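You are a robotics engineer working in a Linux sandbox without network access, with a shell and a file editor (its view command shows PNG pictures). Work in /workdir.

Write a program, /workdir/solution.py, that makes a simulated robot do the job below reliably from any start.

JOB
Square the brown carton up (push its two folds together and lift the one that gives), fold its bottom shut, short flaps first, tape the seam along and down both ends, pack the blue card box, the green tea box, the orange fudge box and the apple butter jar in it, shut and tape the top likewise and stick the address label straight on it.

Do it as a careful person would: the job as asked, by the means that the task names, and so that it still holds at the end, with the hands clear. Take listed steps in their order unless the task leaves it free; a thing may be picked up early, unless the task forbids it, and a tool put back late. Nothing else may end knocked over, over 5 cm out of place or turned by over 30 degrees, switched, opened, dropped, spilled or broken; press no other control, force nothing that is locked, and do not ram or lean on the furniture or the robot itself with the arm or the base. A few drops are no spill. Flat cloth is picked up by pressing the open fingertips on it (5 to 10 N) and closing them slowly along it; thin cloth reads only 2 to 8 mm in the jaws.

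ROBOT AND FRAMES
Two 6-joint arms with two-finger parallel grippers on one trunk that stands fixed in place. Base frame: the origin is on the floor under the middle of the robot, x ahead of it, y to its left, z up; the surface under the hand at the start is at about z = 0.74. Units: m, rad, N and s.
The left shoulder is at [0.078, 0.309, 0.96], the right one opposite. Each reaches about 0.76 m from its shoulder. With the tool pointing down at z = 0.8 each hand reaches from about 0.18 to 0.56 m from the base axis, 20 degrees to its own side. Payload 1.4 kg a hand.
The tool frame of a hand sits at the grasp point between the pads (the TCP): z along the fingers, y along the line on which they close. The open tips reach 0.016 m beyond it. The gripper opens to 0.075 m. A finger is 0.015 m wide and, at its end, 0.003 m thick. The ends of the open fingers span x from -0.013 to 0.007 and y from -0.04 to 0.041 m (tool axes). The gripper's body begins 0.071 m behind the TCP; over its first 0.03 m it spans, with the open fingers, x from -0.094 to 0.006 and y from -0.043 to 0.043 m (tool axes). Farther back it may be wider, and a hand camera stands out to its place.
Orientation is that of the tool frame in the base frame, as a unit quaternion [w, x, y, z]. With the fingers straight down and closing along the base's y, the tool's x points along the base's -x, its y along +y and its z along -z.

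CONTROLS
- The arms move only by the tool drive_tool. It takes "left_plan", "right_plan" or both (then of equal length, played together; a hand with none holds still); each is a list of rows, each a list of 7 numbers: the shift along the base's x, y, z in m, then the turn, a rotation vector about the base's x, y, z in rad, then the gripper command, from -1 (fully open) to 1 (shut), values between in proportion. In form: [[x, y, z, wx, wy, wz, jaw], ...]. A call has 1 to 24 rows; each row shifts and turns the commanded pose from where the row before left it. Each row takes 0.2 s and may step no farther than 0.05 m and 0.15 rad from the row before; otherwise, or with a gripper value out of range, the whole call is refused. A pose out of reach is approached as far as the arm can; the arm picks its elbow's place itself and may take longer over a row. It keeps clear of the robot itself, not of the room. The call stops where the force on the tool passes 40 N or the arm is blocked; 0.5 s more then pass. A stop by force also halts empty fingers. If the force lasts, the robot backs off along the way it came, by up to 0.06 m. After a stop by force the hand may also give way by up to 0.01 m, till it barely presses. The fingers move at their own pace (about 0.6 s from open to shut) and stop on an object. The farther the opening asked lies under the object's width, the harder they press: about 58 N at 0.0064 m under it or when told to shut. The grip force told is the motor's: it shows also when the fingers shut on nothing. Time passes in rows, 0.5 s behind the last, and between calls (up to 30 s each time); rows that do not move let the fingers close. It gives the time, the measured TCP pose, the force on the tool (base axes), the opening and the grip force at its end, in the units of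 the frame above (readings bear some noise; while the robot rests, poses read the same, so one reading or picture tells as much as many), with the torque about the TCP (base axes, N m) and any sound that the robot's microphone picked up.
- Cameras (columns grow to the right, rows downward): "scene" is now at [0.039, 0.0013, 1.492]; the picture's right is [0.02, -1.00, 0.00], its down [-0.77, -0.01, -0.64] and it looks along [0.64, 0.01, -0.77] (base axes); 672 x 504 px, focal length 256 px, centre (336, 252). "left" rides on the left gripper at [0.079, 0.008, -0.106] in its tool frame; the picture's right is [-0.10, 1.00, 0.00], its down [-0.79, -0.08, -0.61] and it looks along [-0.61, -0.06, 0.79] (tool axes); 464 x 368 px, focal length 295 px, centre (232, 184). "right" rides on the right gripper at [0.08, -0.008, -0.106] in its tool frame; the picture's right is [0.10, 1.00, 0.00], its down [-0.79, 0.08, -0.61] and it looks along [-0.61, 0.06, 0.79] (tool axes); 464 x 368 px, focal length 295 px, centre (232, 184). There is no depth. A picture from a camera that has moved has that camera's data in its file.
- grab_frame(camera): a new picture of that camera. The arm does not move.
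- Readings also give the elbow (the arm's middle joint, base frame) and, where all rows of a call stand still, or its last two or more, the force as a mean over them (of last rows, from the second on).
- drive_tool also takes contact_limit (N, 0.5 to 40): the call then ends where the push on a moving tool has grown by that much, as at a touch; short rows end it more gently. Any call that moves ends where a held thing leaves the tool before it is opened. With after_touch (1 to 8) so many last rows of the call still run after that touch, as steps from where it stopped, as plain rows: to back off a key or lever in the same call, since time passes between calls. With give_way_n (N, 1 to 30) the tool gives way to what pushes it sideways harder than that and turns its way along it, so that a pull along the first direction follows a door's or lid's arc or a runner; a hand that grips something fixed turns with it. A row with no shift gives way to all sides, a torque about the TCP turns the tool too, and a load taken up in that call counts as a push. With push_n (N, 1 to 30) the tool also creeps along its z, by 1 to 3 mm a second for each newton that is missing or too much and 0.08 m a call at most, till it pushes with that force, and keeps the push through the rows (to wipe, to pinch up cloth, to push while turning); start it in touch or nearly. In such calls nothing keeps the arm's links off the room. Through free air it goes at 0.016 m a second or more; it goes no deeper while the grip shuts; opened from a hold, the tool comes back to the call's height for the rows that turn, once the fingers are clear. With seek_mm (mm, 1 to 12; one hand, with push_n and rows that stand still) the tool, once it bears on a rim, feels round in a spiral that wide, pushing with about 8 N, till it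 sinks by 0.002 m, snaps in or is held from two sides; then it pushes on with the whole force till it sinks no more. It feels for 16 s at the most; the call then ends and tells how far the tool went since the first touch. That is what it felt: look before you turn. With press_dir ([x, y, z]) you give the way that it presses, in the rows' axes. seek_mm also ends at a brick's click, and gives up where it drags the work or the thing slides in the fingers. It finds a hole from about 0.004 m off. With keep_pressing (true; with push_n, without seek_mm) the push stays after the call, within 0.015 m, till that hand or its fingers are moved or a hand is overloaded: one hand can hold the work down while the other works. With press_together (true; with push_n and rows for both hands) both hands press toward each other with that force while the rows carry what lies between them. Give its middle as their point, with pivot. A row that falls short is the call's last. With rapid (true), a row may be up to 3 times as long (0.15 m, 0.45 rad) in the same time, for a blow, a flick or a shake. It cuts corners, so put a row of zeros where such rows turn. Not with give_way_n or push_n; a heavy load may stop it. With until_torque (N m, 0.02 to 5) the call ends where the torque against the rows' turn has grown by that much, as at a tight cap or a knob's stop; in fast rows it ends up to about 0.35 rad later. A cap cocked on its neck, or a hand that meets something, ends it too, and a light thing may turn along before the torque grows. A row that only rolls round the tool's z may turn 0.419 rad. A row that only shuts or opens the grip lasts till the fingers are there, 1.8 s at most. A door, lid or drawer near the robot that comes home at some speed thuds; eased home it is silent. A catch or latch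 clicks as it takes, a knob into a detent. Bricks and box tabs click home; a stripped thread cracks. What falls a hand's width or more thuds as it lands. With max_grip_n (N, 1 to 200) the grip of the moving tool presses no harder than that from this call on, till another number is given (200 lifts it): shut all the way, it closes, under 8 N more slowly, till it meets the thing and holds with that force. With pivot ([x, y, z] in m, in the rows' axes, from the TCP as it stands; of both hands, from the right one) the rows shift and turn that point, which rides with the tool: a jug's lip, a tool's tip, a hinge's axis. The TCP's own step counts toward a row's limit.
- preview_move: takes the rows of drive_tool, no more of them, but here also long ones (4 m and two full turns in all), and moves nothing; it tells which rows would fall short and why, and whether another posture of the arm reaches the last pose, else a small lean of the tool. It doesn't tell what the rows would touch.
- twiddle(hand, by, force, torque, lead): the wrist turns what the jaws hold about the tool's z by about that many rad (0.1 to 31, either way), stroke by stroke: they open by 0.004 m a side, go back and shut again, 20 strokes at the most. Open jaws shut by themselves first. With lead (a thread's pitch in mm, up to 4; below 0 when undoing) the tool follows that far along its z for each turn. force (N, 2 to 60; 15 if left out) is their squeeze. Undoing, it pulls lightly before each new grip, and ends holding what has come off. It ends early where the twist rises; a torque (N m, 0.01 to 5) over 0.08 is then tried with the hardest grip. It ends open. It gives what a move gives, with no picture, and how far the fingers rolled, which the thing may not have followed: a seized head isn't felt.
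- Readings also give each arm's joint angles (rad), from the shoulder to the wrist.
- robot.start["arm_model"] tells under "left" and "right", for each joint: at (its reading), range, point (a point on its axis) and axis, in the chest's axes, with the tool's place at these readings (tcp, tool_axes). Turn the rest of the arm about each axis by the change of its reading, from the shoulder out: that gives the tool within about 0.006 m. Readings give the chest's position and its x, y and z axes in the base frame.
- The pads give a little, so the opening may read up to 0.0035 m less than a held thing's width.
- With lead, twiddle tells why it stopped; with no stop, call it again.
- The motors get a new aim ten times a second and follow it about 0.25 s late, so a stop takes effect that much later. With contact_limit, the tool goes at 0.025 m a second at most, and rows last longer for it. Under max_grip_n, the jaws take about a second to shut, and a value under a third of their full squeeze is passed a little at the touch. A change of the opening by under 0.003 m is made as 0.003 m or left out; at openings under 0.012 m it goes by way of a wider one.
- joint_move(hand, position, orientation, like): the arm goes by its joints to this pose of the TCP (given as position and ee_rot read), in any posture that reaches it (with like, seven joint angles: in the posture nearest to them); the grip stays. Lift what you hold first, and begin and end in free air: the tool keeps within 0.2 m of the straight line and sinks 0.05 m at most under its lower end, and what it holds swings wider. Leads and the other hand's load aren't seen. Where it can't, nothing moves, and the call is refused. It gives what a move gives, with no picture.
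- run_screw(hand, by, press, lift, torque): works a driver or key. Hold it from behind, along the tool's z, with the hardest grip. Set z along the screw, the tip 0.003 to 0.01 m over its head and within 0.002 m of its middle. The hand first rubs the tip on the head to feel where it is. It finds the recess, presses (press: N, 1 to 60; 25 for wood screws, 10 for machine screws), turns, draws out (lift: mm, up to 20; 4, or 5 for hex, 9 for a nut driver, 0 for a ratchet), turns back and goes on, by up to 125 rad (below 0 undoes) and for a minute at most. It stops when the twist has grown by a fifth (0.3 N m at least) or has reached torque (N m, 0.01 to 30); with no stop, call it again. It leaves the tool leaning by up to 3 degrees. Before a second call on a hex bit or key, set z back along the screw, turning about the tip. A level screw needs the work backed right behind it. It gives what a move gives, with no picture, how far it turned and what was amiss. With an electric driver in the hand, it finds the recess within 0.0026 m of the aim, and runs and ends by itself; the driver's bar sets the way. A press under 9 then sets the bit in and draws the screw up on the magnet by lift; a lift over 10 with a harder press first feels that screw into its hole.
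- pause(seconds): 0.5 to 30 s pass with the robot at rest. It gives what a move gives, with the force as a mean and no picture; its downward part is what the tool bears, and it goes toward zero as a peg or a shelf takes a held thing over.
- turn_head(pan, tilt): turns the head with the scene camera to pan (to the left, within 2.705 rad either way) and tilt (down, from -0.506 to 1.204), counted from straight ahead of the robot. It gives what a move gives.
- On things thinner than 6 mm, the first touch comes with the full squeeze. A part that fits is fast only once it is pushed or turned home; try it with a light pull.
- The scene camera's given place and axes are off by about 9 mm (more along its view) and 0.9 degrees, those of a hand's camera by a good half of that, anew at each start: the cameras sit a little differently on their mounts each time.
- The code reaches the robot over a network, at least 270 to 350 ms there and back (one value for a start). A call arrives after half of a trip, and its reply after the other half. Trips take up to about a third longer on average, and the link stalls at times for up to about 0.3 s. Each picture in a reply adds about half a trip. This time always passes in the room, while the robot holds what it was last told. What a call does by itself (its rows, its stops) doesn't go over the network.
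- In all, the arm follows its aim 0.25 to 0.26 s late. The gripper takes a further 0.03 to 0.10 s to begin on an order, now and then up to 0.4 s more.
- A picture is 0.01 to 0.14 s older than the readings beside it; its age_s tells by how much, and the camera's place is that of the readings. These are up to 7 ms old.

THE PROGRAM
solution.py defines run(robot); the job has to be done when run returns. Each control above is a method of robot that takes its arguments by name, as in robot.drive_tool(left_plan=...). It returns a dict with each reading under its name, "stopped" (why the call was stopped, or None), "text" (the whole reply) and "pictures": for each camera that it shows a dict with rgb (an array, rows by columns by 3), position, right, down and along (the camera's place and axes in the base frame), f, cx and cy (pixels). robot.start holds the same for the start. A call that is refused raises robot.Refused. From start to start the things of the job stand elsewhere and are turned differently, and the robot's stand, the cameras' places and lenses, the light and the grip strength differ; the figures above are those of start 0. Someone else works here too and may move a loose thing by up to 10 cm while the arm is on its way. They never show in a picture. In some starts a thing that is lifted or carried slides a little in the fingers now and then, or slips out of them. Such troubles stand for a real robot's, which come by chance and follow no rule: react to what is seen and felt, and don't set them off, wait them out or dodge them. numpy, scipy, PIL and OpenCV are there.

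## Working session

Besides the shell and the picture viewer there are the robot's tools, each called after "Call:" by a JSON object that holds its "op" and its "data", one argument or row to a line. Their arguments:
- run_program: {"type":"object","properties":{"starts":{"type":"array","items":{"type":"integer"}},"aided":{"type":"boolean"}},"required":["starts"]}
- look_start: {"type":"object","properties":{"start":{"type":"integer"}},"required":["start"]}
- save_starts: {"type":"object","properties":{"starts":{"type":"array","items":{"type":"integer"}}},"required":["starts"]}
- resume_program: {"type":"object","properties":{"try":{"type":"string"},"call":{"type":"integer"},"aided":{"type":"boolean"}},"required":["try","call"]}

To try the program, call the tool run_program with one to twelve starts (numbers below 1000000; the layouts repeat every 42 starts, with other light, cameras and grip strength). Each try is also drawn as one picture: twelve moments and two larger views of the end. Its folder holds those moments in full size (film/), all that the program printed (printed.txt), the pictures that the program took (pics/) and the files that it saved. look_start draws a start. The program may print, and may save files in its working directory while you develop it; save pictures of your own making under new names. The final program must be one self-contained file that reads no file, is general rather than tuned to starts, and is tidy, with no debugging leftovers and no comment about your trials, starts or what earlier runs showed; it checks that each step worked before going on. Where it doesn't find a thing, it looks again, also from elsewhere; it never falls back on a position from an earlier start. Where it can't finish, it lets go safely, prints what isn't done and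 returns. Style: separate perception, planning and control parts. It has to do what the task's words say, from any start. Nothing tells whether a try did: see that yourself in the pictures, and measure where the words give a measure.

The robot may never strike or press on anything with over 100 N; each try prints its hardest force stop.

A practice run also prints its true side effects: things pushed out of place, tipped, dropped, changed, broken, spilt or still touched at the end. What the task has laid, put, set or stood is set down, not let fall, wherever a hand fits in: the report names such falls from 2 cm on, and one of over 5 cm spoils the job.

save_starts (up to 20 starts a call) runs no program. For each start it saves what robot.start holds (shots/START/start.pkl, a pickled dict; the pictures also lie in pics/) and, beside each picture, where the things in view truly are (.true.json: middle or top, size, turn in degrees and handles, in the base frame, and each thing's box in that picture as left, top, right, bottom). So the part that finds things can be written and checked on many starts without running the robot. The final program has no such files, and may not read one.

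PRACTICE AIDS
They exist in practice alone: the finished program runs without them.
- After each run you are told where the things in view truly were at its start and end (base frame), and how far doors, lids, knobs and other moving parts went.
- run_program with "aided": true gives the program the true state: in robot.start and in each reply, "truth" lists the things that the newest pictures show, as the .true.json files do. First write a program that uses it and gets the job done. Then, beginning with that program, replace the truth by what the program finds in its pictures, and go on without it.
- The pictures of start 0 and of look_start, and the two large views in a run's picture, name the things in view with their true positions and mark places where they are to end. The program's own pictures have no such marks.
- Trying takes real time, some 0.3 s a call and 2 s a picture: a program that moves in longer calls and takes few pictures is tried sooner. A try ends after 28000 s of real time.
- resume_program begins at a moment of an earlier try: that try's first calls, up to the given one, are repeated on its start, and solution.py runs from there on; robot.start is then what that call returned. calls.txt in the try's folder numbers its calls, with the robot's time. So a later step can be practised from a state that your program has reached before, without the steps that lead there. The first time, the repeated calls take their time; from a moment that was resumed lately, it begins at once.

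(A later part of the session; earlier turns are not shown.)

```bash
cd /workdir && sed -n 1,207p src/80_job.py
```

```text
# ======================================================================================
# The job
# ======================================================================================

class Job:
    """The steps of the job. Each looks, acts and checks, and can be begun again after a setback."""

    TRIES = 8
    SQUARE = 83                         # the least angle between the walls that will do
    GOODS_GRIP, LABEL_GRIP = 12, 20
    HALF_FOLDED = 25                    # the angle guessed for a flap that has got away from the finger
    ROOMY, MOST_PUSH = 0.64, 0.036      # how far off the leaflet should stand, and how far things are pushed

    def __init__(self, robot):
        self.driver = Driver(robot)
        self.eye = Eye(self.driver)
        self.scene = self.first_scene = self.places = None
        self.wall_taped = False                 # the right wall, where the strip begins, can't be seen
        self.sprung = {}                        # angles to which the flaps go back if the hands let go
        self.carried = {}                       # for a hand: what it carries, and the paths to put that back

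    def steps(self):
        return {'check the arms against the camera': self.calibrate,
                'find the things': self.survey,
                'make room': self.make_room,
                'square the carton': self.square,
                'stand it bottom up': lambda: self.stand(self.places.upturned),
                'lay the tape gun ready': self.ready_gun,
                'fold the bottom shut': lambda: self.fold(self.places.upturned),
                'tape the bottom': self.tape,
                'lay it on its side': self.tumble,
                'stand it upright': lambda: self.stand(self.places.upright),
                **{f'pack the {name}': lambda name=name: self.pack(name) for name in STOWAGE},
                'fold the top shut': lambda: self.fold(self.places.upright),
                'tape the top': self.tape,
                'stick the label on': self.label,
                'put the tape gun back': self.return_gun}

    def run(self):
        names = list(self.steps())
        for name, step in self.steps().items():
            if not self.attempt(name, step):
                print('Not done: ' + '; '.join(names[names.index(name):]) + '.')
                return
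        self.park()
        print('The carton is packed, taped and labelled.')

    def attempt(self, name, step):
        """Try a step till it works. After a shortfall it is planned with more distance from the robot."""
        caution = 0
        for _ in range(self.TRIES):
            LEFT.caution = RIGHT.caution = caution
            try:
                step()
                return True
            except Setback as setback:
                print(f'Trying to {name}: {setback}.')
                caution = caution + 0.005 if isinstance(setback, Shortfall) else 0
                LEFT.caution = RIGHT.caution = 0
                self.recover()
        return False

    def recover(self):
        """Put down what the hands hold, let go and get clear."""
        if self.sprung:
            self.sprung, self.scene.carton = {}, replace(self.scene.carton, **self.sprung)
        for action in (self.let_go, self.back_off, self.put_down, self.park):
            for arm in ARMS:
                try:
                    action(arm)
                except Setback as setback:
                    print(f'Getting the {arm.name} hand clear: {setback}.')

    def let_go(self, arm):
        """Stop pushing, and open jaws that pinch something which is not being carried."""
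        driver = self.driver
        driver.relax(arm)
        if arm in self.carried and not self.holds(arm, self.carried[arm][0]):
            lost = self.carried.pop(arm)[0]
            driver.unload(arm)
            if isinstance(lost, Good):
                self.scene.goods[lost.name] = lost.fallen()
        if arm not in self.carried and driver.key[arm].gaps[0] == 0 and driver.gap(arm) > 0.001:
            driver.grip(arm, min(driver.gap(arm) + 0.03, OPEN))

    def back_off(self, arm):
        driver = self.driver
        if not driver.is_parked(arm):
            driver.follow(plan_retreat(driver.here(arm), self.room().beside(driver.here(other(arm)))), step=0.015)

    def room(self, *without):
        carried = [thing for thing, _, _ in self.carried.values()]
        return self.scene.room(*without, *carried) if self.scene else UNKNOWN_ROOM

    def park(self, *arms):
        for arm in arms or (RIGHT, LEFT):
            if not self.driver.is_parked(arm):
                self.go(posture(arm, Arm.PARKED))

    def go(self, *paths):
        for path in paths:
            self.driver.travel(path, self.room())

    def look(self, *shapes, **free):
        """Find the carton with the arms out of the way."""
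        self.park()
        return self.eye.carton(shapes or [self.scene.carton], **free)

    def calibrate(self):
        self.park()
        self.eye.calibrate()

    def survey(self):
        self.scene = self.eye.survey()
        self.first_scene = replace(self.scene)

    # ---- Carrying ----

    def holds(self, arm, thing):
        return abs(self.driver.gap(arm) - thing.width) < 0.008

    def pick_up(self, thing, take, lift, force):
        driver, arm = self.driver, take.arm
        self.go(take)
        self.eye.confirm(thing, arm if isinstance(thing, Good) else None)
        driver.follow(take, step=0.012, every=4, steer=[arm], guard=0.02)
        driver.settle(arm)
        for _ in range(3):              # a thing that is met askew takes time to turn square
            if driver.grip(arm, 0, force) < thing.width + 0.003:
                break
        if not self.holds(arm, thing):
            if isinstance(thing, Good) and self.holds(arm, thing.rolled()):
                self.scene.goods[thing.name] = thing.rolled()
            raise Setback(f'the {thing.name} is not in the jaws as it should be')
        self.carried[arm] = thing, lift[:1] + replace(take[-1:], gaps=0, held=lift.held), take[::-1]
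        driver.relax(arm)
        if isinstance(thing, Gun):
            driver.load[arm] = Gun.WEIGHT, driver.pose(arm).local(thing.frame.place(Gun.CENTRE))
        driver.follow(lift)
        if not self.holds(arm, thing):
            raise Setback(f'the {thing.name} has slipped')

    def put_down(self, arm, *paths):
        """Set down what a hand carries, at the end of the given way or else where it was taken."""
        driver = self.driver
        if arm not in self.carried:
            return
        thing, *back = self.carried[arm]
        lower, leave = paths or back
        if length(driver.where(arm, NIL) - lower.tcp()[0]) > 0.03:
            self.go(lower)
        driver.follow(lower.shifted(0.004 * UP), step=0.012, every=4, steer=[arm], guard=0.03 * isinstance(thing, Good))
        driver.settle(arm, within=0.012)        # this presses a gun flat that has tipped in the jaws
        driver.follow(replace(lower[-1:], pushes=downward(4)), step=0.004)
        driver.unload(arm)
        driver.relax(arm)
        del self.carried[arm]
        driver.grip(arm, leave.gaps[0])
        driver.follow(leave[1:], step=0.015)

    def move(self, good, target, plan):
        take, lift, lower, leave = plan
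        self.pick_up(good, take, lift, self.GOODS_GRIP)
        self.go(lower)
        self.put_down(take.arm, lower, leave)
        self.scene.goods[good.name] = target
        self.park()
        self.scene.goods[good.name] = self.eye.thing(target)

    def slide_gun(self, target):
        driver, scene = self.driver, self.scene
        self.park()
        gun = scene.gun = self.eye.thing(scene.gun)
        if gun.is_near(target, 0.02, 6):
            return
        take, slide, leave = plan_gun_slide(gun, target, self.room(gun))
        self.go(take)
        self.eye.confirm(gun)
        driver.follow(take, step=0.012, every=4, steer=[RIGHT], guard=0.02)
        driver.settle(RIGHT)
        driver.grip(RIGHT, 0)
        if not self.holds(RIGHT, gun):
            driver.grip(RIGHT, GUN_GAP)
            raise Setback('the tape gun is not in the jaws')
        driver.follow(slide, step=0.012, every=6, steer=[RIGHT])
        driver.relax(RIGHT)
        driver.grip(RIGHT, GUN_GAP)
        driver.follow(leave[1:])
        scene.gun = target
        self.park()
        gun = scene.gun = self.eye.thing(target)
        if not gun.is_near(target, 0.03, 12):
            raise Setback('the tape gun is not at its place')

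    def return_gun(self):
        self.slide_gun(plan_gun_return(self.scene.gun, self.first_scene.gun, self.room(self.scene.gun)))

    def clear(self, needed, *but):
        """Move the goods that stand where space is needed or where the hands will not get at them later."""
        scene, goods, carton = self.scene, self.scene.goods, self.places.upright
        for name in sorted(goods, key=lambda name: -goods[name].y):
            good = goods[name]
            if good not in but and (in_the_way(good, needed) or not is_feasible(plan_fetching, good, scene, carton)):
                self.park()
                good = goods[name] = self.eye.thing(good)
                self.move(good, *plan_clearing(good, scene, needed, carton))
```

```bash
cd /workdir && sed -n 269,690p src/80_job.py
```

```text
    # ---- Erecting ----

    def drag(self, flat, paths):
        """Slide the flat carton under the fingertips."""
        driver, arms = self.driver, [path.arm for path in paths]
        self.go(*paths)
        self.eye.confirm(flat)
        driver.follow(*[path[:2] for path in paths], step=0.015, every=3, steer=arms)
        driver.follow(*[path[2:-2] for path in paths], step=0.008, every=3, press=arms)
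        driver.follow(*[path[[-3] * 3] for path in paths], every=1, press=arms)
        driver.relax(*arms)
        driver.follow(*[path[-1:] for path in paths])

    def place_flat(self, flat):
        """Bring the carton to its place for squaring, as far as can be, and tell where it has got to."""
        for _ in range(3):
            target = replace(self.places.flat, shear=flat.shear)
            if flat.shear > 40 or flat.is_near(target, 0.018, 5):
                break
            try:
                plan = plan_drag(flat, target, self.room(flat))
            except Setback:
                break
            self.drag(flat, plan.paths)
            flat = self.look(target, flat)
        return flat

    def look_opened(self):
        """Find the lying carton, however far it has opened."""
        carton = self.look(*[replace(self.scene.carton, shear=shear) for shear in (2, 45, 90)], shear=4)
        if carton.shear < 6:
            carton = self.scene.carton = replace(carton, shear=2)
        return carton

    def pin(self, flat, land, nudge, pin, leave):
        """Feel for the table, then for the ledge by which the lower flap juts out, and press on that.

        Tell by how much the ledge is off the planned one.
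        """
        driver, amends = self.driver, NIL
        for _ in range(4):
            driver.follow(land[:2], step=0.01, every=3, steer=[LEFT])
            driver.follow(land[2:], step=0.003)
            table = driver.where(LEFT)[2]
            shift = amends + (table - TABLE_Z + 0.0005) * UP
            driver.follow(nudge[:1].shifted(shift), step=0.004)
            driver.follow(nudge[1:].shifted(shift), step=0.004, every=1, steer=[LEFT])
            shift = shift - driver.error(LEFT) * (1, 1, 0)
            driver.follow(pin.shifted(shift), step=0.004)
            layers = round((driver.where(LEFT)[2] - table) / (Carton.CARD + 0.0004) + 0.15)
            if layers == 1:
                return shift
            amends = amends + (flat.frame.along(0.006, 0, 0.002) if layers < 1 else -0.002 * UP)
            driver.relax(LEFT)
            driver.follow(leave[:2].shifted(shift), step=0.01)
        raise Setback('the fingertip does not find the lower flap')

    def square(self):
        driver = self.driver
        flat = self.place_flat(self.look_opened() if self.scene.carton.shear > 2 else self.look())
        if flat.shear > self.SQUARE:
            return
        land, nudge, pin, leave, meet, arc, back = plan_squaring(flat, self.room(flat))
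        self.go(land, meet)
        self.eye.confirm(flat)
        pinned = self.pin(flat, land, nudge, pin, leave)
        along, across = flat.frame.axes.T[:2]
        ahead = (NUDGE + pinned @ along) * along
        driver.follow(meet[:3].shifted(ahead), step=0.01, every=3, steer=[RIGHT])
        driver.follow(meet[3:].shifted(ahead), step=0.003)
        slid = 0.002 - driver.error(RIGHT) @ across
        if slid > 0.024:
            raise Setback('the carton slides away')
        self.scene.carton = replace(flat, shear=90)
        driver.bear(arc.shifted(ahead + slid * across), guard=0.035, keep=1)
        driver.pause(15)
        driver.relax(RIGHT)
        driver.follow(back.shifted(ahead + slid * across))
        driver.relax(LEFT)
        driver.follow(leave.shifted(pinned), step=0.01)
        if self.look_opened().shear < self.SQUARE:
            raise Setback('the carton is not square')

    def stand(self, target):
        driver, tube = self.driver, self.look()
        enter, hook, pinch, carry, land, leave = plan_raising(tube, target, self.room(tube))
        self.go(enter)
        self.eye.confirm(tube)
        driver.follow(enter, step=0.012, every=3, steer=[LEFT], guard=0.015)
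        driver.follow(hook, step=0.015)
        driver.follow(pinch)
        driver.grip(LEFT, 0)
        driver.follow(carry, step=0.015, every=6, steer=[LEFT], guard=0.04)
        driver.follow(land, step=0.008, every=5, steer=[LEFT], guard=0.04)
        driver.relax(LEFT)
        driver.grip(LEFT, OPEN)
        driver.follow(leave, step=0.015)
        self.scene.carton = replace(target, shear=tube.shear)
        if not self.look(self.scene.carton, tube, **({} if tube.tail_shut else dict(shear=2))).standing:
            raise Setback('the carton does not stand')

    def clamp(self, plan):
        """Take the carton by its ends through a plan's moves."""
        driver = self.driver
        clamps, moves, releases = (plan.paths[i::3] for i in range(3))
        self.go(*clamps)
        self.eye.confirm(self.scene.carton)
        driver.follow(*[path[:2] for path in clamps], step=0.015)
        driver.settle(*ARMS)
        driver.follow(*[path[2:] for path in clamps], step=0.006)
        driver.follow(*moves, step=0.008)
        driver.follow(*releases, step=0.01)

    def tumble(self):
        carton = self.look()
        target, _ = plan_turning(carton, self.places.upright, self.scene.table, self.room(carton))
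        self.clamp(plan_tumble(carton, target, self.room(carton)))
        self.scene.carton = target
        if self.look(target, carton).standing:
            raise Setback('the carton has not gone over')

    # ---- Sealing ----

    def steady(self, target):
        """Hold the open carton at its place with the right hand; tell the way to let go of it."""
        driver, carton = self.driver, self.scene.carton
        target = replace(carton, x=target.x, y=target.y, yaw=target.yaw)
        take, slide, turn, leave = plan_steadying(carton, target, self.room(carton))
        self.go(take)
        self.eye.confirm(carton)
        driver.follow(take, step=0.012, every=3, steer=[RIGHT], guard=0.015)
        driver.settle(RIGHT)
        if not 0.001 < driver.grip(RIGHT, 0) < 0.007:
            raise Setback('the flap is not in the jaws')
        driver.follow(slide, step=0.01, every=6, steer=[RIGHT])
        driver.follow(turn, step=0.012, every=4, steer=[RIGHT])
        self.sprung['right'] = 20
        self.eye.carton([steadied(target)])
        return leave

    def folded(self, **sprung):
        self.sprung.update(sprung)
        self.scene.carton = replace(self.scene.carton, **dict.fromkeys(sprung, 90))

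    def bend(self, name, path):
        """Push a flap over; if that fails, it is left part way."""
        self.sprung[name] = self.HALF_FOLDED
        self.driver.bear(path)

    def fold_short_flaps(self, place):
        """The left hand is left holding its flap down; the right one stays down by itself."""
        driver, scene = self.driver, self.scene
        let_go = self.steady(place) if scene.carton.left < 45 else None
        left_in, left_fold, left_hold, right_in, right_fold, overbend, right_out = plan_short_flaps(
            scene.carton, self.room(scene.carton), driver.here(RIGHT))
        self.go(left_in)
        driver.follow(left_in, step=0.015)
        driver.settle(LEFT, within=0.002)
        self.bend('left', left_fold)
        self.folded(left=66)
        driver.follow(left_hold, step=0.004, guard=0.03)
        if let_go:
            driver.relax(RIGHT)
            driver.follow(let_go, step=0.008)
        if scene.carton.right < 90:
            self.go(right_in)
            driver.follow(right_in, step=0.015)
            self.bend('right', right_fold)
            driver.follow(overbend, step=0.014, every=1, steer=[RIGHT], guard=0.035)
            driver.settle(RIGHT, within=0.004, tries=3)
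            driver.pause(8)
            self.folded(right=90)
            driver.relax(RIGHT)
            driver.follow(right_out)
            self.park(RIGHT)
        self.eye.carton([scene.carton])

    def fold_near_flap(self, way_in, fold):
        self.go(way_in)
        self.eye.confirm(self.scene.carton)
        self.driver.follow(way_in, step=0.015)
        self.bend('near', fold)
        self.folded(left=90, near=SPRUNG)

    def crease_near_flap(self):
        driver, carton = self.driver, self.scene.carton
        way_in, fold, _, way_out = plan_near_flap(carton, self.room(carton), driver.here(LEFT))
        self.fold_near_flap(way_in, fold)
        driver.relax(RIGHT)
        driver.follow(way_out)
        self.scene.carton = replace(self.scene.carton, near=SPRUNG)
        self.park(RIGHT)
        self.eye.carton([self.scene.carton])

    def fold_long_flaps(self):
        """The left hand is left holding both down."""
        driver, carton = self.driver, self.scene.carton
        near_in, near_fold, near_hold, near_out, far_in, far_fold, hold = plan_long_flaps(
            carton, self.room(carton), driver.here(LEFT))
        if driver.is_parked(LEFT):
            self.go(far_in)
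        self.fold_near_flap(near_in, near_fold)
        driver.follow(near_hold, step=0.004, every=2, press=[RIGHT])
        driver.relax(LEFT)
        driver.follow(far_in, step=0.012, every=3, steer=[LEFT])
        self.bend('far', far_fold)
        self.folded(far=SPRUNG)
        driver.follow(hold, step=0.004, every=2, press=[LEFT], guard=0.025)
        driver.relax(RIGHT)
        driver.follow(near_out)

    def fold(self, place):
        carton, self.wall_taped = self.scene.carton, False
        carton = self.look(*[replace(carton, **{name: angle}) for name in SHUT for angle in (0, self.HALF_FOLDED, 50)
                             if getattr(carton, name) == self.HALF_FOLDED])
        if carton.near < 45:
            self.fold_short_flaps(place)
            self.crease_near_flap()
        self.fold_long_flaps()
        self.check_shut()

    def check_shut(self):
        self.park(RIGHT)
        if not is_shut(self.eye.view(), self.scene.carton):
            self.sprung['far'] = self.HALF_FOLDED
            raise Setback('the far flap is not down')

    def hold_flaps(self, carton):
        """Press the folded flaps down again."""
        driver = self.driver
        hold, = plan_holding(carton, self.room(carton))
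        self.go(hold)
        self.eye.confirm(carton)
        driver.follow(hold[:2], step=0.012)
        driver.settle(LEFT)
        driver.follow(hold[2:], step=0.005)
        self.folded(near=SPRUNG, far=SPRUNG)
        driver.follow(hold[[-1] * 2], every=1, press=[LEFT])
        self.check_shut()

    def is_sealed(self):
        scene = self.scene
        shut = replace(self.look(scene.carton, replace(scene.carton, **SHUT)), **SHUT)
        if self.wall_taped and is_taped(self.eye.latest, shut):
            scene.carton = shut
        return scene.carton is shut

    def tape(self):
        driver, scene = self.driver, self.scene
        if not self.sprung:
            self.ready_gun()
            if scene.carton.far < 45:
                self.fold(scene.carton)
            elif self.is_sealed():
                return
            else:
                self.hold_flaps(scene.carton)
        view = self.eye.view()
        carton, gun = self.eye.carton([scene.carton], view), self.eye.thing(scene.gun, view)
        scene.gun = gun
        take, lift = plan_gun_lift(gun, self.room(gun))
        room = self.room(gun, carton)
        showing = plan_taping(carton, GUN_GRASP, room).paths[0]
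        self.pick_up(gun, take, lift, 200)
        self.go(showing)
        self.roll_tape(plan_taping(carton, self.eye.gun_grasp(view), room))
        self.put_down(RIGHT)
        if not self.is_sealed():
            raise Setback('the tape has not stuck all the way')

    def roll(self, path, **options):
        steering = {'press' if path.pushes.any() else 'steer': [RIGHT]}
        self.driver.follow(path, step=0.007, every=2, **steering, **options)

    def roll_wall(self, path, **options):
        """Lest the carton slide, the left hand bears down harder and takes up half of the push."""
        driver, hold = self.driver, self.driver.key[LEFT]
        driver.follow(replace(hold, pushes=downward(24) - path.pushes[0] / 2))
        driver.heard.clear()
        self.roll(path, **options)
        driver.relax(RIGHT)
        driver.follow(hold)

    def begin_strip(self, start, touch, wall):
        """Roll up the right wall till the tape is heard to stick; it rips off the roll as it does.

        Tell how far off its path the roller has met the wall, and how far the carton has slid since.
        """
        driver, inward, rips = self.driver, self.scene.carton.frame.axes[:, 1], 0
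        for harder, enough in ((1, 2), (1.25, 2), (1.5, 1)):
            driver.follow(start, step=0.012, every=3, steer=[RIGHT])
            driver.follow(touch, every=1, press=[RIGHT])
            felt = driver.felt(RIGHT)
            self.roll_wall(replace(wall, pushes=harder * wall.pushes).shifted(felt))
            slid = max(0, (driver.where(RIGHT, wall.spot) - wall.points[-1] - felt) @ inward - 0.005) * inward
            rips += driver.heard['rip'] - driver.heard['snap']
            if rips >= enough or length(slid) > 0.01:
                break
        self.wall_taped |= rips > 0
        return felt, slid

    def roll_tape(self, plan):
        """Lay one strip. The roller feels for the first wall and the top, since the gun is long and the wrist soft."""
        driver = self.driver
        approach, touch, wall, corner, first, second, over, down, leave, press = plan
        driver.follow(approach, step=0.012, every=3, steer=[RIGHT])
        self.eye.confirm(self.scene.carton)
        felt, slid = self.begin_strip(approach[-1:], touch, wall)
        felt, press = felt + slid, press.shifted(slid)
        self.scene.carton = replace(self.scene.carton, x=self.scene.carton.x + slid[0], y=self.scene.carton.y + slid[1])
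        self.roll(corner.shifted(felt))
        self.roll(first.shifted(felt), guard=0.035)
        self.sprung = {}
        driver.relax(LEFT)
        self.back_off(LEFT)
        self.go(press)
        driver.follow(press, step=0.008)
        self.roll(second.shifted(felt), guard=0.035)
        felt = felt + driver.felt(RIGHT)
        self.roll(over.shifted(felt))
        self.roll_wall(down.shifted(felt), until='snap')
        driver.follow(leave.shifted(slid), step=0.015)
        driver.relax(LEFT)
        driver.follow(press[:1])

    # ---- Packing and labelling ----

    def peek(self, thing):
        """A view from close above a thing's place, by the right hand's camera."""
        self.go(*plan_peek(thing.frame.origin, self.room()))
        view = self.eye.hand_view(RIGHT)
        self.park(RIGHT)
        return view

    def locate(self, good):
        """Where a good is on the table, or None if it is in the carton."""
        for look in (self.eye.view, lambda: self.peek(good)):
            with suppress(Setback):
                return self.eye.thing(good, look())
        if not is_packed(self.peek(self.scene.carton), good, self.scene.carton):
            raise Setback(f'the {good.name} is not to be seen')

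    def fetch(self, good):
        """Bring a good to where the right hand can take it, and tell where it has got to."""
        try:
            passing = plan_passing(good, self.scene)
        except Setback:
            self.clear(stage(self.scene.table), good)
            passing = plan_passing(good, self.scene)
        self.move(good, *passing)
        return self.scene.goods[good.name]

    def pack(self, name):
        scene, carton = self.scene, self.look()
        good = scene.goods[name] = self.locate(scene.goods[name])
        if good:
            try:
                plan = plan_packing(good, carton, self.room(good, carton))
            except Setback:
                good = self.fetch(good)
                plan = plan_packing(good, carton, self.room(good, carton))
            take, lift, way_in, way_out = plan
            self.pick_up(good, take, lift, self.GOODS_GRIP)
            self.go(way_in)
            self.eye.confirm(carton)
            self.put_down(RIGHT, way_in, way_out)
            if not (isinstance(good, FallenJar) or is_packed(self.eye.hand_view(RIGHT), good, carton)):
                raise Setback(f'the {name} is not in the carton')
        del scene.goods[name]

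    def lay_label(self, carton):
        driver, scene = self.driver, self.scene
        feeder = scene.feeder = self.eye.thing(scene.feeder)
        loaded = top_light(self.eye.latest, feeder)
        if loaded < 0.6:
            raise Setback('the label is not to be seen')
        take, draw, lay, leave, dab = plan_labelling(feeder, carton, self.room(feeder, carton))
        self.go(take)
        self.eye.confirm(feeder)
        self.eye.confirm(carton)
        driver.follow(take[:2])
        driver.settle(LEFT)
        driver.follow(take[2:], step=0.008, every=2, steer=[LEFT], guard=0.015)
        driver.grip(LEFT, 0, self.LABEL_GRIP)
        driver.follow(draw, step=0.01)
        self.go(lay)
        if top_light(self.eye.view(), feeder) > 0.85 * loaded:
            raise Setback('the label has stayed on the feeder')
        driver.follow(lay, step=0.008, every=2, steer=[LEFT])
        self.go(dab)
        driver.follow(dab[:4], step=0.008)
        driver.grip(LEFT, leave.gaps[0])
        driver.follow(leave, step=0.01)
        driver.follow(dab[4:], step=0.01)

    def label(self):
        carton = self.look()
        if not find_label(self.eye.latest, carton):
            self.lay_label(carton)
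            carton = self.look()
        label = find_label(self.eye.latest, carton)
        if not label:
            raise Setback('the label is not on the carton')
        dabs, = plan_smoothing(label, carton, self.room(carton))
        self.go(dabs)
        self.eye.confirm(carton)
        self.driver.follow(dabs, step=0.012)
        if abs(label.yaw - carton.yaw) > 8:
            print('The label is not quite straight.')


def run(robot):
    Job(robot).run()
```

```bash
cd /workdir && cat > t_tmp.py <<'E'
from ed import *
between('60','def plan_push(thing, distance, room):','def plan_drag(','''def plan_push(thing, distance, room):
    """The fingertips push low down: the leaflet back by its front, the feeder to the left or right by its side."""
    if isinstance(thing, Leaflet):
        frame, spot, gap = thing.frame, Ry(thing.LEAN) @ V(0, 0, 0.06), 0
    else:
        frame, spot, gap = thing.frame.child(NIL, Rz(90 * np.sign(distance))), V(-thing.HALF, 0, 0.02), 0.04
    far, lean = abs(distance), choices((35, 50, 65))[0]
    x, y, _ = frame.at(far, 0, 0)
    target = replace(thing, x=x, y=y)
    points = spot + vectors(V(-0.035, -0.015, far, far - 0.035), 0, V(0.025, 0, 0, 0.025))

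    def pushing(arm):
        path = Path(arm, points, tilted(lean), gap).within(frame)
        return choose(lean / 30, *[(room.touching(place.boxes()[0]).holding(*place.boxes()[1:]), part)
                                   for place, part in ((thing, path[:, :2]), (target, path[:, 2:]))])
    return by_either_hand(pushing) + sweep(room, target.points())


''')
between('80','    def push(self, thing, distance):','    def make_room(self):','''    def push(self, thing, distance):
        driver = self.driver
        meet, push = plan_push(thing, distance, self.room(thing))
        self.go(meet)
        driver.follow(meet)
        driver.settle(meet.arm)
        driver.follow(push[:1], step=0.005, every=3, steer=[meet.arm], guard=0.03)
        driver.relax(meet.arm)
        driver.follow(push[1:])
        self.park()

    def push_leaflet(self):
        """Push the leaflet back by a little, if that is worth it and can be done."""
        scene = self.scene
        self.park()
        leaflet, scene.brown_print = scene.leaflet, _ = self.eye.leaflet(scene.table)
        distance = min(self.ROOMY, self.first_scene.leaflet.x + self.MOST_PUSH) - leaflet.x
        if distance > 0.01 and is_feasible(plan_push, leaflet, distance, self.room(leaflet)):
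            self.push(leaflet, distance)
            scene.leaflet, scene.brown_print = self.eye.leaflet(scene.table)

    def push_feeder(self, aside):
        """Bring the feeder so far to the left of its own place."""
        scene = self.scene
        for _ in range(3):
            self.park()
            feeder = scene.feeder = self.eye.thing(scene.feeder)
            self.feeder_home = self.feeder_home or feeder
            distance = aside - self.feeder_home.frame.local(feeder.frame.origin)[1]
            if abs(distance) < 0.015:
                return
            self.push(feeder, distance)
            scene.feeder = replace(feeder, y=feeder.y + distance)
        raise Setback('the feeder does not move')

    def return_feeder(self):
        if self.feeder_home:
            self.push_feeder(0.01)

    def find_places(self):
        """Choose where to work; at a pinch the feeder has to give way for a while."""
        self.push_leaflet()
        with suppress(Setback):
            return choose_places(self.scene)
        self.push_feeder(0.07)
        return choose_places(self.scene)

''')
sub('80','''        leaflet, scene.brown_print = scene.leaflet, _ = self.eye.leaflet(scene.table)
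''','''        scene.leaflet, scene.brown_print = self.eye.leaflet(scene.table)
        leaflet = scene.leaflet
''')
sub('80',"self.scene = self.first_scene = self.places = None","self.scene = self.first_scene = self.places = self.feeder_home = None")
sub('80',"""'put the tape gun back': self.return_gun}""","""'put the tape gun back': self.return_gun,
                'put the feeder back': self.return_feeder}""")
sub('80',"and how far things are pushed","and how far it may be pushed")
E
PYTHONPATH=/workdir python t_tmp.py; grep -n "def child" -A4 src/10_geometry.py; python build.py; cat > t_tmp.py <<'E'
from t_places import *
S=scene(6); S.leaflet=replace(S.leaflet,x=.638)
p=plan_push(S.feeder,.07,S.room(S.feeder)); print(p.cost,p.paths[0].arm.name)
S.feeder=replace(S.feeder,y=S.feeder.y+.07)
S.carton=replace(Carton(.45,-.15,34),standing=True,shear=90,**SHUT); S.goods={}
p=plan_push(S.feeder,-.06,S.room(S.feeder)); print(p.cost,p.paths[0].arm.name)
E
(D=.07 OMP_NUM_THREADS=1 timeout 500 python t_places.py 6 & OMP_NUM_THREADS=1 python t_tmp.py; D=.06 OMP_NUM_THREADS=1 timeout 500 python t_places.py 6; wait)
```

```text
123:    def child(self, offset, turn=np.eye(3)):
124-        return Frame(self.place(offset), self.axes @ turn)
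125-
126-    def box(self, low, high):
127-        return Box(self.place(np.add(low, high) / 2), self.axes, np.abs(np.subtract(high, low)) / 2)
3.16607407105658 right
 6 Pr L638,203 Fr3 c5 42 -27  -8 | 44 -13  34 | 45 -13  38 stay g1 q5 55 -66  20 clear aLbL pack (g)(o)(a)BGOA 22s
 6 Pr L638,203 Fr3 c5 42 -27  -8 | 44 -15  34 | 44 -15  34 stay g1 q5 55 -66  20 clear aLbL pack (g)(o)(a)BGOA 23sTraceback (most recent call last):
  File "/workdir/t_tmp.py", line 6, in <module>
    p=plan_push(S.feeder,-.06,S.room(S.feeder)); print(p.cost,p.paths[0].arm.name)
  File "/workdir/core.py", line 1348, in plan_push
    return by_either_hand(pushing) + sweep(room, target.points())
                                     ~~~~~^^^^^^^^^^^^^^^^^^^^^^^
  File "/workdir/core.py", line 1250, in sweep
    raise Setback('there is no room to move the thing')
core.Setback: there is no room to move the thing
```

```bash
cd /workdir && python - <<'E'
from ed import *
sub('80','''    def push(self, thing, distance):
        driver = self.driver
        meet, push = plan_push(thing, distance, self.room(thing))
''','''    def push(self, thing, distance, *yielding):
        driver = self.driver
        meet, push = plan_push(thing, distance, self.room(thing, *yielding))
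''')
sub('80','def push_feeder(self, aside):','def push_feeder(self, aside, *yielding):')
sub('80','self.push(feeder, distance)','self.push(feeder, distance, *yielding)')
sub('80','if abs(distance) < 0.015:','if abs(distance) < 0.012:')
sub('80','self.push_feeder(0.01)','self.push_feeder(0.025, self.scene.carton)')
sub('80','self.push_feeder(0.07)','self.push_feeder(0.065)')
E
python build.py; cat > t_tmp.py <<'E'
from t_places import *
S=scene(6); S.leaflet=replace(S.leaflet,x=.638)
S.feeder=replace(S.feeder,y=S.feeder.y+.065)
S.carton=replace(Carton(.45,-.15,34),standing=True,shear=90,**SHUT); S.goods={}
p=plan_push(S.feeder,-.04,S.room(S.feeder,S.carton)); print(p.cost,p.paths[0].arm.name)
E
OMP_NUM_THREADS=1 python t_tmp.py; cat e_job.py; cat src/75_eye.py
```

```text
2.3404722371705278 left
import builtins
def print(*a,**k):
    s=' '.join(map(str,a)); open('log.txt','a').write(s+'\n')
    if PEEK or FINE or s[0] not in ' #': builtins.print(*(['@%d'%ROBOT.n] if s[0] not in ' #' else []),s[:700])
class DevEye(Eye):
    def thing(s,thing,view=None):
        try: seen=Eye.thing(s,thing,view)
        except Setback: seen=None
        t=true_thing(ROBOT.truth,thing)
        if t and (seen is None or seen.apart(t)>.006 or abs(wrapped(seen.yaw-t.yaw,180))>4 and not isinstance(t,(Jar,FallenJar))): print(' ~',thing.name[:5],diff(seen,t))
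        if seen is None and not(ORACLE and t): raise Setback('not seen')
        return t if ORACLE and t else seen
    def carton(s,shapes,view=None,**free):
        try: seen=Eye.carton(s,shapes,view,**free)
        except Setback: seen=None
        t,e=true_carton(ROBOT.truth,replace(shapes[0],shear=seen.shear) if seen and free else shapes[0])
        if t: print(' C',brief(t),'res%.0f'%(e*1000) if e>.004 else '','~',diff(seen,t),'s%.0f'%seen.shear if seen and free else '')
        if seen is None and not(ORACLE and t): raise Setback('not seen')
        if ORACLE and t:
            like=seen if seen and seen.standing==t.standing else shapes[0]
            s.scene.carton=replace(like,x=t.x,y=t.y,yaw=t.yaw,standing=t.standing,shear=t.shear if free else like.shear)
        return s.scene.carton
    def confirm(s,thing,arm=None):
        try: Eye.confirm(s,thing,arm); moved=False
        except Setback: moved=True
        t,e=true_carton(ROBOT.truth,thing) if isinstance(thing,Carton) else (true_thing(ROBOT.truth,thing),0)
        if moved or t and t.apart(thing)>.006: print(' c',ROBOT.n,thing.name[:6],'MOVED' if moved else '',diff(t,thing),'res%.0f'%(e*1000) if e>.004 else '')
        if (moved if not(ORACLE and t) else t.apart(thing)>.014): raise Setback('moved')
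    def gun_grasp(s,before):
        g=Eye.gun_grasp(s,before); print(' grasp',(g.origin-GUN_GRASP.origin)[0]*1000//1,np.degrees(turn_between(GUN_GRASP.axes,g.axes)[1])//1); return g
def peek(d,tag,arms):
    ROBOT.grab_frame(camera='scene'); S=ROBOT.job.scene; t,e=true_carton(ROBOT.truth,S.carton); W=S.carton.frame.axes
    o=' '.join(a.name[0]+str(np.int32(np.round(W.T@d.error(a)*1000))).replace(' ',',').replace(',,',',').replace(',,',',').replace('[,','[') for a in arms)
    print('  ',ROBOT.n,tag,o,(brief(t) if e<.012 else TILT) if t else '','res%.0f'%(e*1000) if t and .012>e>.004 else '',*extra(d),*[f'{k}x{n}' for k,n in d.heard.items() if k]); 
def extra(d):
    T=ROBOT.truth; S=ROBOT.job.scene; rim=S.carton.rim
    if d.load[RIGHT] and 'red tape gun' in T and d.key[RIGHT].spot[0]>.1:
        t=T['red tape gun']; G=d.pose(RIGHT).axes@GUN_GRASP.axes.T; v=V(*t['centre'])-t['handles'][0]; a=G@V(.0935,.017,0); G=turn_of(np.cross(a,v)/length(a)/length(v))@G
        c=true_carton(T,S.carton)[0]; rim=c.rim if c else rim; p=rim.local(V(*t['centre'])+G@V(.1405,-.0495,0))
        yield 'roller %d,%d,%d'%tuple(p*1000)+' off %d,%d,%d'%tuple(1000*rim.axes.T@(rim.place(p)-d.where(RIGHT,d.key[RIGHT].spot)))
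    if ROBOT.note.startswith('pack'):
        t=T.get(ROBOT.note[9:])
        if t: yield 'good %d,%d,%d'%tuple(1000*S.carton.frame.local(V(*t['centre'])))+' y%d t%d'%(wrapped(t['yaw']-S.carton.yaw-90,180),t['tilt'])
    if ROBOT.note.startswith('stick') and 'address label' in T:
        t=T['address label']; yield 'label %d,%d,%d'%tuple(1000*rim.local(V(*t['centre'])))+' y%d t%d'%(wrapped(t['yaw']-S.carton.yaw,180),t['tilt'])
def on(names): return any(ROBOT.note.startswith(k) for k in names.split(',') if k)
_follow,_command=Driver.follow,Driver.command
def follow(s,*paths,**k):
    import sys
    line=sys._getframe(1); s.inside=True
    try: _follow(s,*paths,**k)
    finally:
        s.inside=False
        if on(PEEK) and line.f_code.co_name!='relax': peek(s,([n for n,v in line.f_locals.items() if v is paths[0]]+['.'])[0],[p.arm for p in paths])
def command(s,paths,**k):
    _command(s,paths,**k)
    if on(FINE) and getattr(s,'inside',0): peek(s,'-',[p.arm for p in paths])
Driver.follow,Driver.command=follow,command
class DevJob(Job):
    def attempt(s,name,step):
        if s.skip and name!=s.skip: return True
        s.skip=None; ROBOT.note=name; s.eye.latest=None; s.driver.reading.pop('pictures',0); s.driver.reading.pop('truth',0); s.driver.reading.pop('arm_model',0)
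        ROBOT.checks[name]=(ROBOT.n,dumps((s,[a.errors for a in ARMS])))
        if name==STOP: raise KeyboardInterrupt
        print('#',name,ROBOT.n,'%.0fs'%ROBOT.last['time']); s.TRIES=TRIES
        return Job.attempt(s,name,step)
    def recover(s):
        if TRIES>1: Job.recover(s)
def run(robot):
    global ROBOT
    ROBOT=Dev(robot)
    if CHECK:
        job,errors=loads(base64.b64decode(CHECK[2])); job.skip=CHECK[0]
        for k,v in vars(DevJob(ROBOT)).items(): job.__dict__.setdefault(k,v)
        for k,v in vars(DevEye(job.driver)).items(): job.eye.__dict__.setdefault(k,v)
        job.driver.heard=Counter(); job.driver.__dict__.setdefault('bracing',None); ROBOT.job=job
        for a,e in zip(ARMS,errors): a.errors=e
        exec(FIX)
    else:
        job=DevJob(ROBOT); job.skip=None; job.eye=DevEye(job.driver)
    ROBOT.job=job
    try: job.run()
    except KeyboardInterrupt: pass
    except Exception: print(traceback.format_exc()[-900:])
    ROBOT.save()
class Eye:
    """Takes the pictures and keeps the scene up to date."""

    HEAD = ((0, 1.05), (-0.4, 0.95), (0.4, 0.95))

    def __init__(self, driver):
        self.driver = driver
        self.calibration = Calibration()
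        self.scene = self.head = self.latest = None
        self.doubted = {}
        self.whites = {'scene': [], 'left': [], 'right': []}

    def picture(self, camera):
        return self.driver.call('grab_frame', camera=camera)['pictures'][camera]

    def balanced(self, name, camera, picture):
        """A view whose colours go by the table's in all pictures of the named camera so far."""
        rgb = np.asarray(picture['rgb'])
        self.whites[name].append(table_colour(camera, rgb))
        return View(camera, rgb, np.median(self.whites[name], 0))

    def view(self, head=HEAD[0]):
        """A new view by the scene camera, in which the robot counts as not seen."""
        if head != self.head:
            self.driver.call('turn_head', pan=head[0], tilt=head[1])
            self.head = head
        picture = self.picture('scene')
        self.mount = Camera.of(picture)
        view = self.latest = self.balanced('scene', self.calibration.camera(self.mount), picture)
        view.hidden |= view.mask([PLATFORM.corners()], 2)
        for arm in ARMS:
            view.hide(*arm.balls(self.driver.joints(arm), self.driver.gap(arm)))
        return view

    def hand_view(self, arm):
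        picture = self.picture(arm.name)
        camera, read, true = Camera.of(picture), self.driver.read_pose(arm), self.driver.pose(arm)
        camera = replace(camera, origin=true.place(read.local(camera.origin)), axes=true.axes @ read.axes.T @ camera.axes)
        view = self.balanced(arm.name, camera, picture)
        centres, radii = arm.balls(self.driver.joints(arm), self.driver.gap(arm))
        view.hide(centres[:len(HAND) - 5], radii[:len(HAND) - 5] - 0.004)
        return view

    def find(self, name, finder, view):
        """What the finder finds in the given view or, failing that, in new ones."""
        for head in (None, *self.HEAD):
            if thing := finder(self.view(head) if head else view):
                return thing
        raise Setback(f'the {name} is not to be seen')

    def calibrate(self):
        """Show each fingertip to the scene camera in the postures that tell most."""
        driver, calibration, empty = self.driver, self.calibration, self.view()
        table = self.find('table', find_table, empty)
        leaflet = self.leaflet(table, empty)[0]
        room = Room([table.frame.box((0, -0.7, 0), (0.7, 0.7, 0.075)), *leaflet.boxes()], [])
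        empty.hidden |= ~empty.mask(table.hulls())
        for arm in ARMS:
            postures, seen = showing_postures(arm, empty, room.beside(driver.here(other(arm)))), 0
            while seen < 8 and len(postures):
                joints = postures[np.linalg.det(calibration.doubt(self.mount, arm, postures)).argmax()]
                postures = postures[length(postures - joints) > 0.4]
                driver.travel(posture(arm, joints), room)
                view, sighting = self.view(), (self.mount, arm, driver.joints(arm))
                reach = int(3.5 * np.sqrt(calibration.doubt(*sighting).diagonal().max())) + 2
                if (pixel := find_fingertip(view, empty, driver.pose(arm), reach)) is not None:
                    calibration.add(pixel, *sighting)
                    seen += 1
            driver.travel(posture(arm, Arm.PARKED), room)

    def survey(self):
        view = self.view()
        table = self.find('table', find_table, view)
        scene = self.scene = Scene(table, *self.leaflet(table, view))
        scene.feeder = self.thing(Feeder(0, 0, 0), view)
        scene.gun = self.thing(Gun(0, 0, 0), view)
        for good in GOODS:
            scene.goods[good.name] = self.thing(good, view)
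        self.carton([Carton(0.45, -0.15, 0)], view=view)
        return scene

    def leaflet(self, table, view=None):
        """The leaflet, and the points on it that look like card."""
        leaflet = self.find('leaflet', lambda view: find_leaflet(view, table), view or self.view())
        return leaflet, brown_print(self.latest, leaflet)

    def thing(self, thing, view=None):
        """Where a good, the feeder or the gun is now."""
        return self.find(thing.name, lambda view: find_thing(view, self.scene, thing), view or self.view())

    def carton(self, shapes, view=None, **free):
        self.scene.carton = self.find('carton', lambda view: find_carton(view, self.scene, shapes, free),
                                      view or self.view())
        return self.scene.carton

    def confirm(self, thing, arm=None):
        """Make sure, with the hands at it, that a thing has not been moved; by a hand's camera if one is named.

        A doubt is not raised again about a thing that a clear look has since found at the same place.
        """
        view, most = (self.hand_view(arm), 0.018) if arm else (self.view(), 0.014)
        before = self.doubted.pop(thing.name, None)
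        if has_moved(view, self.scene, thing, most) and not (before and before.apart(thing) < 0.005):
            self.doubted[thing.name] = thing
            raise Setback(f'the {thing.name} seems to have been moved')

    def gun_grasp(self, before):
        """The right tool's frame in that of the gun that it holds."""
        gun = find_held_gun(self.view(), before, HeldGun(self.driver.pose(RIGHT), GUN_GRASP))
        if not gun:
            raise Setback('the tape gun is not to be seen in the hand')
        return gun.grasp
```

```bash
cd /workdir && python build.py e_job.py ORACLE=False TRIES=8 && cp -r src src_109 && tail -5 solution.py | cut -c1-200
```

```text
    except Exception: print(traceback.format_exc()[-900:])
    ROBOT.save()

ORACLE=False
TRIES=8
```

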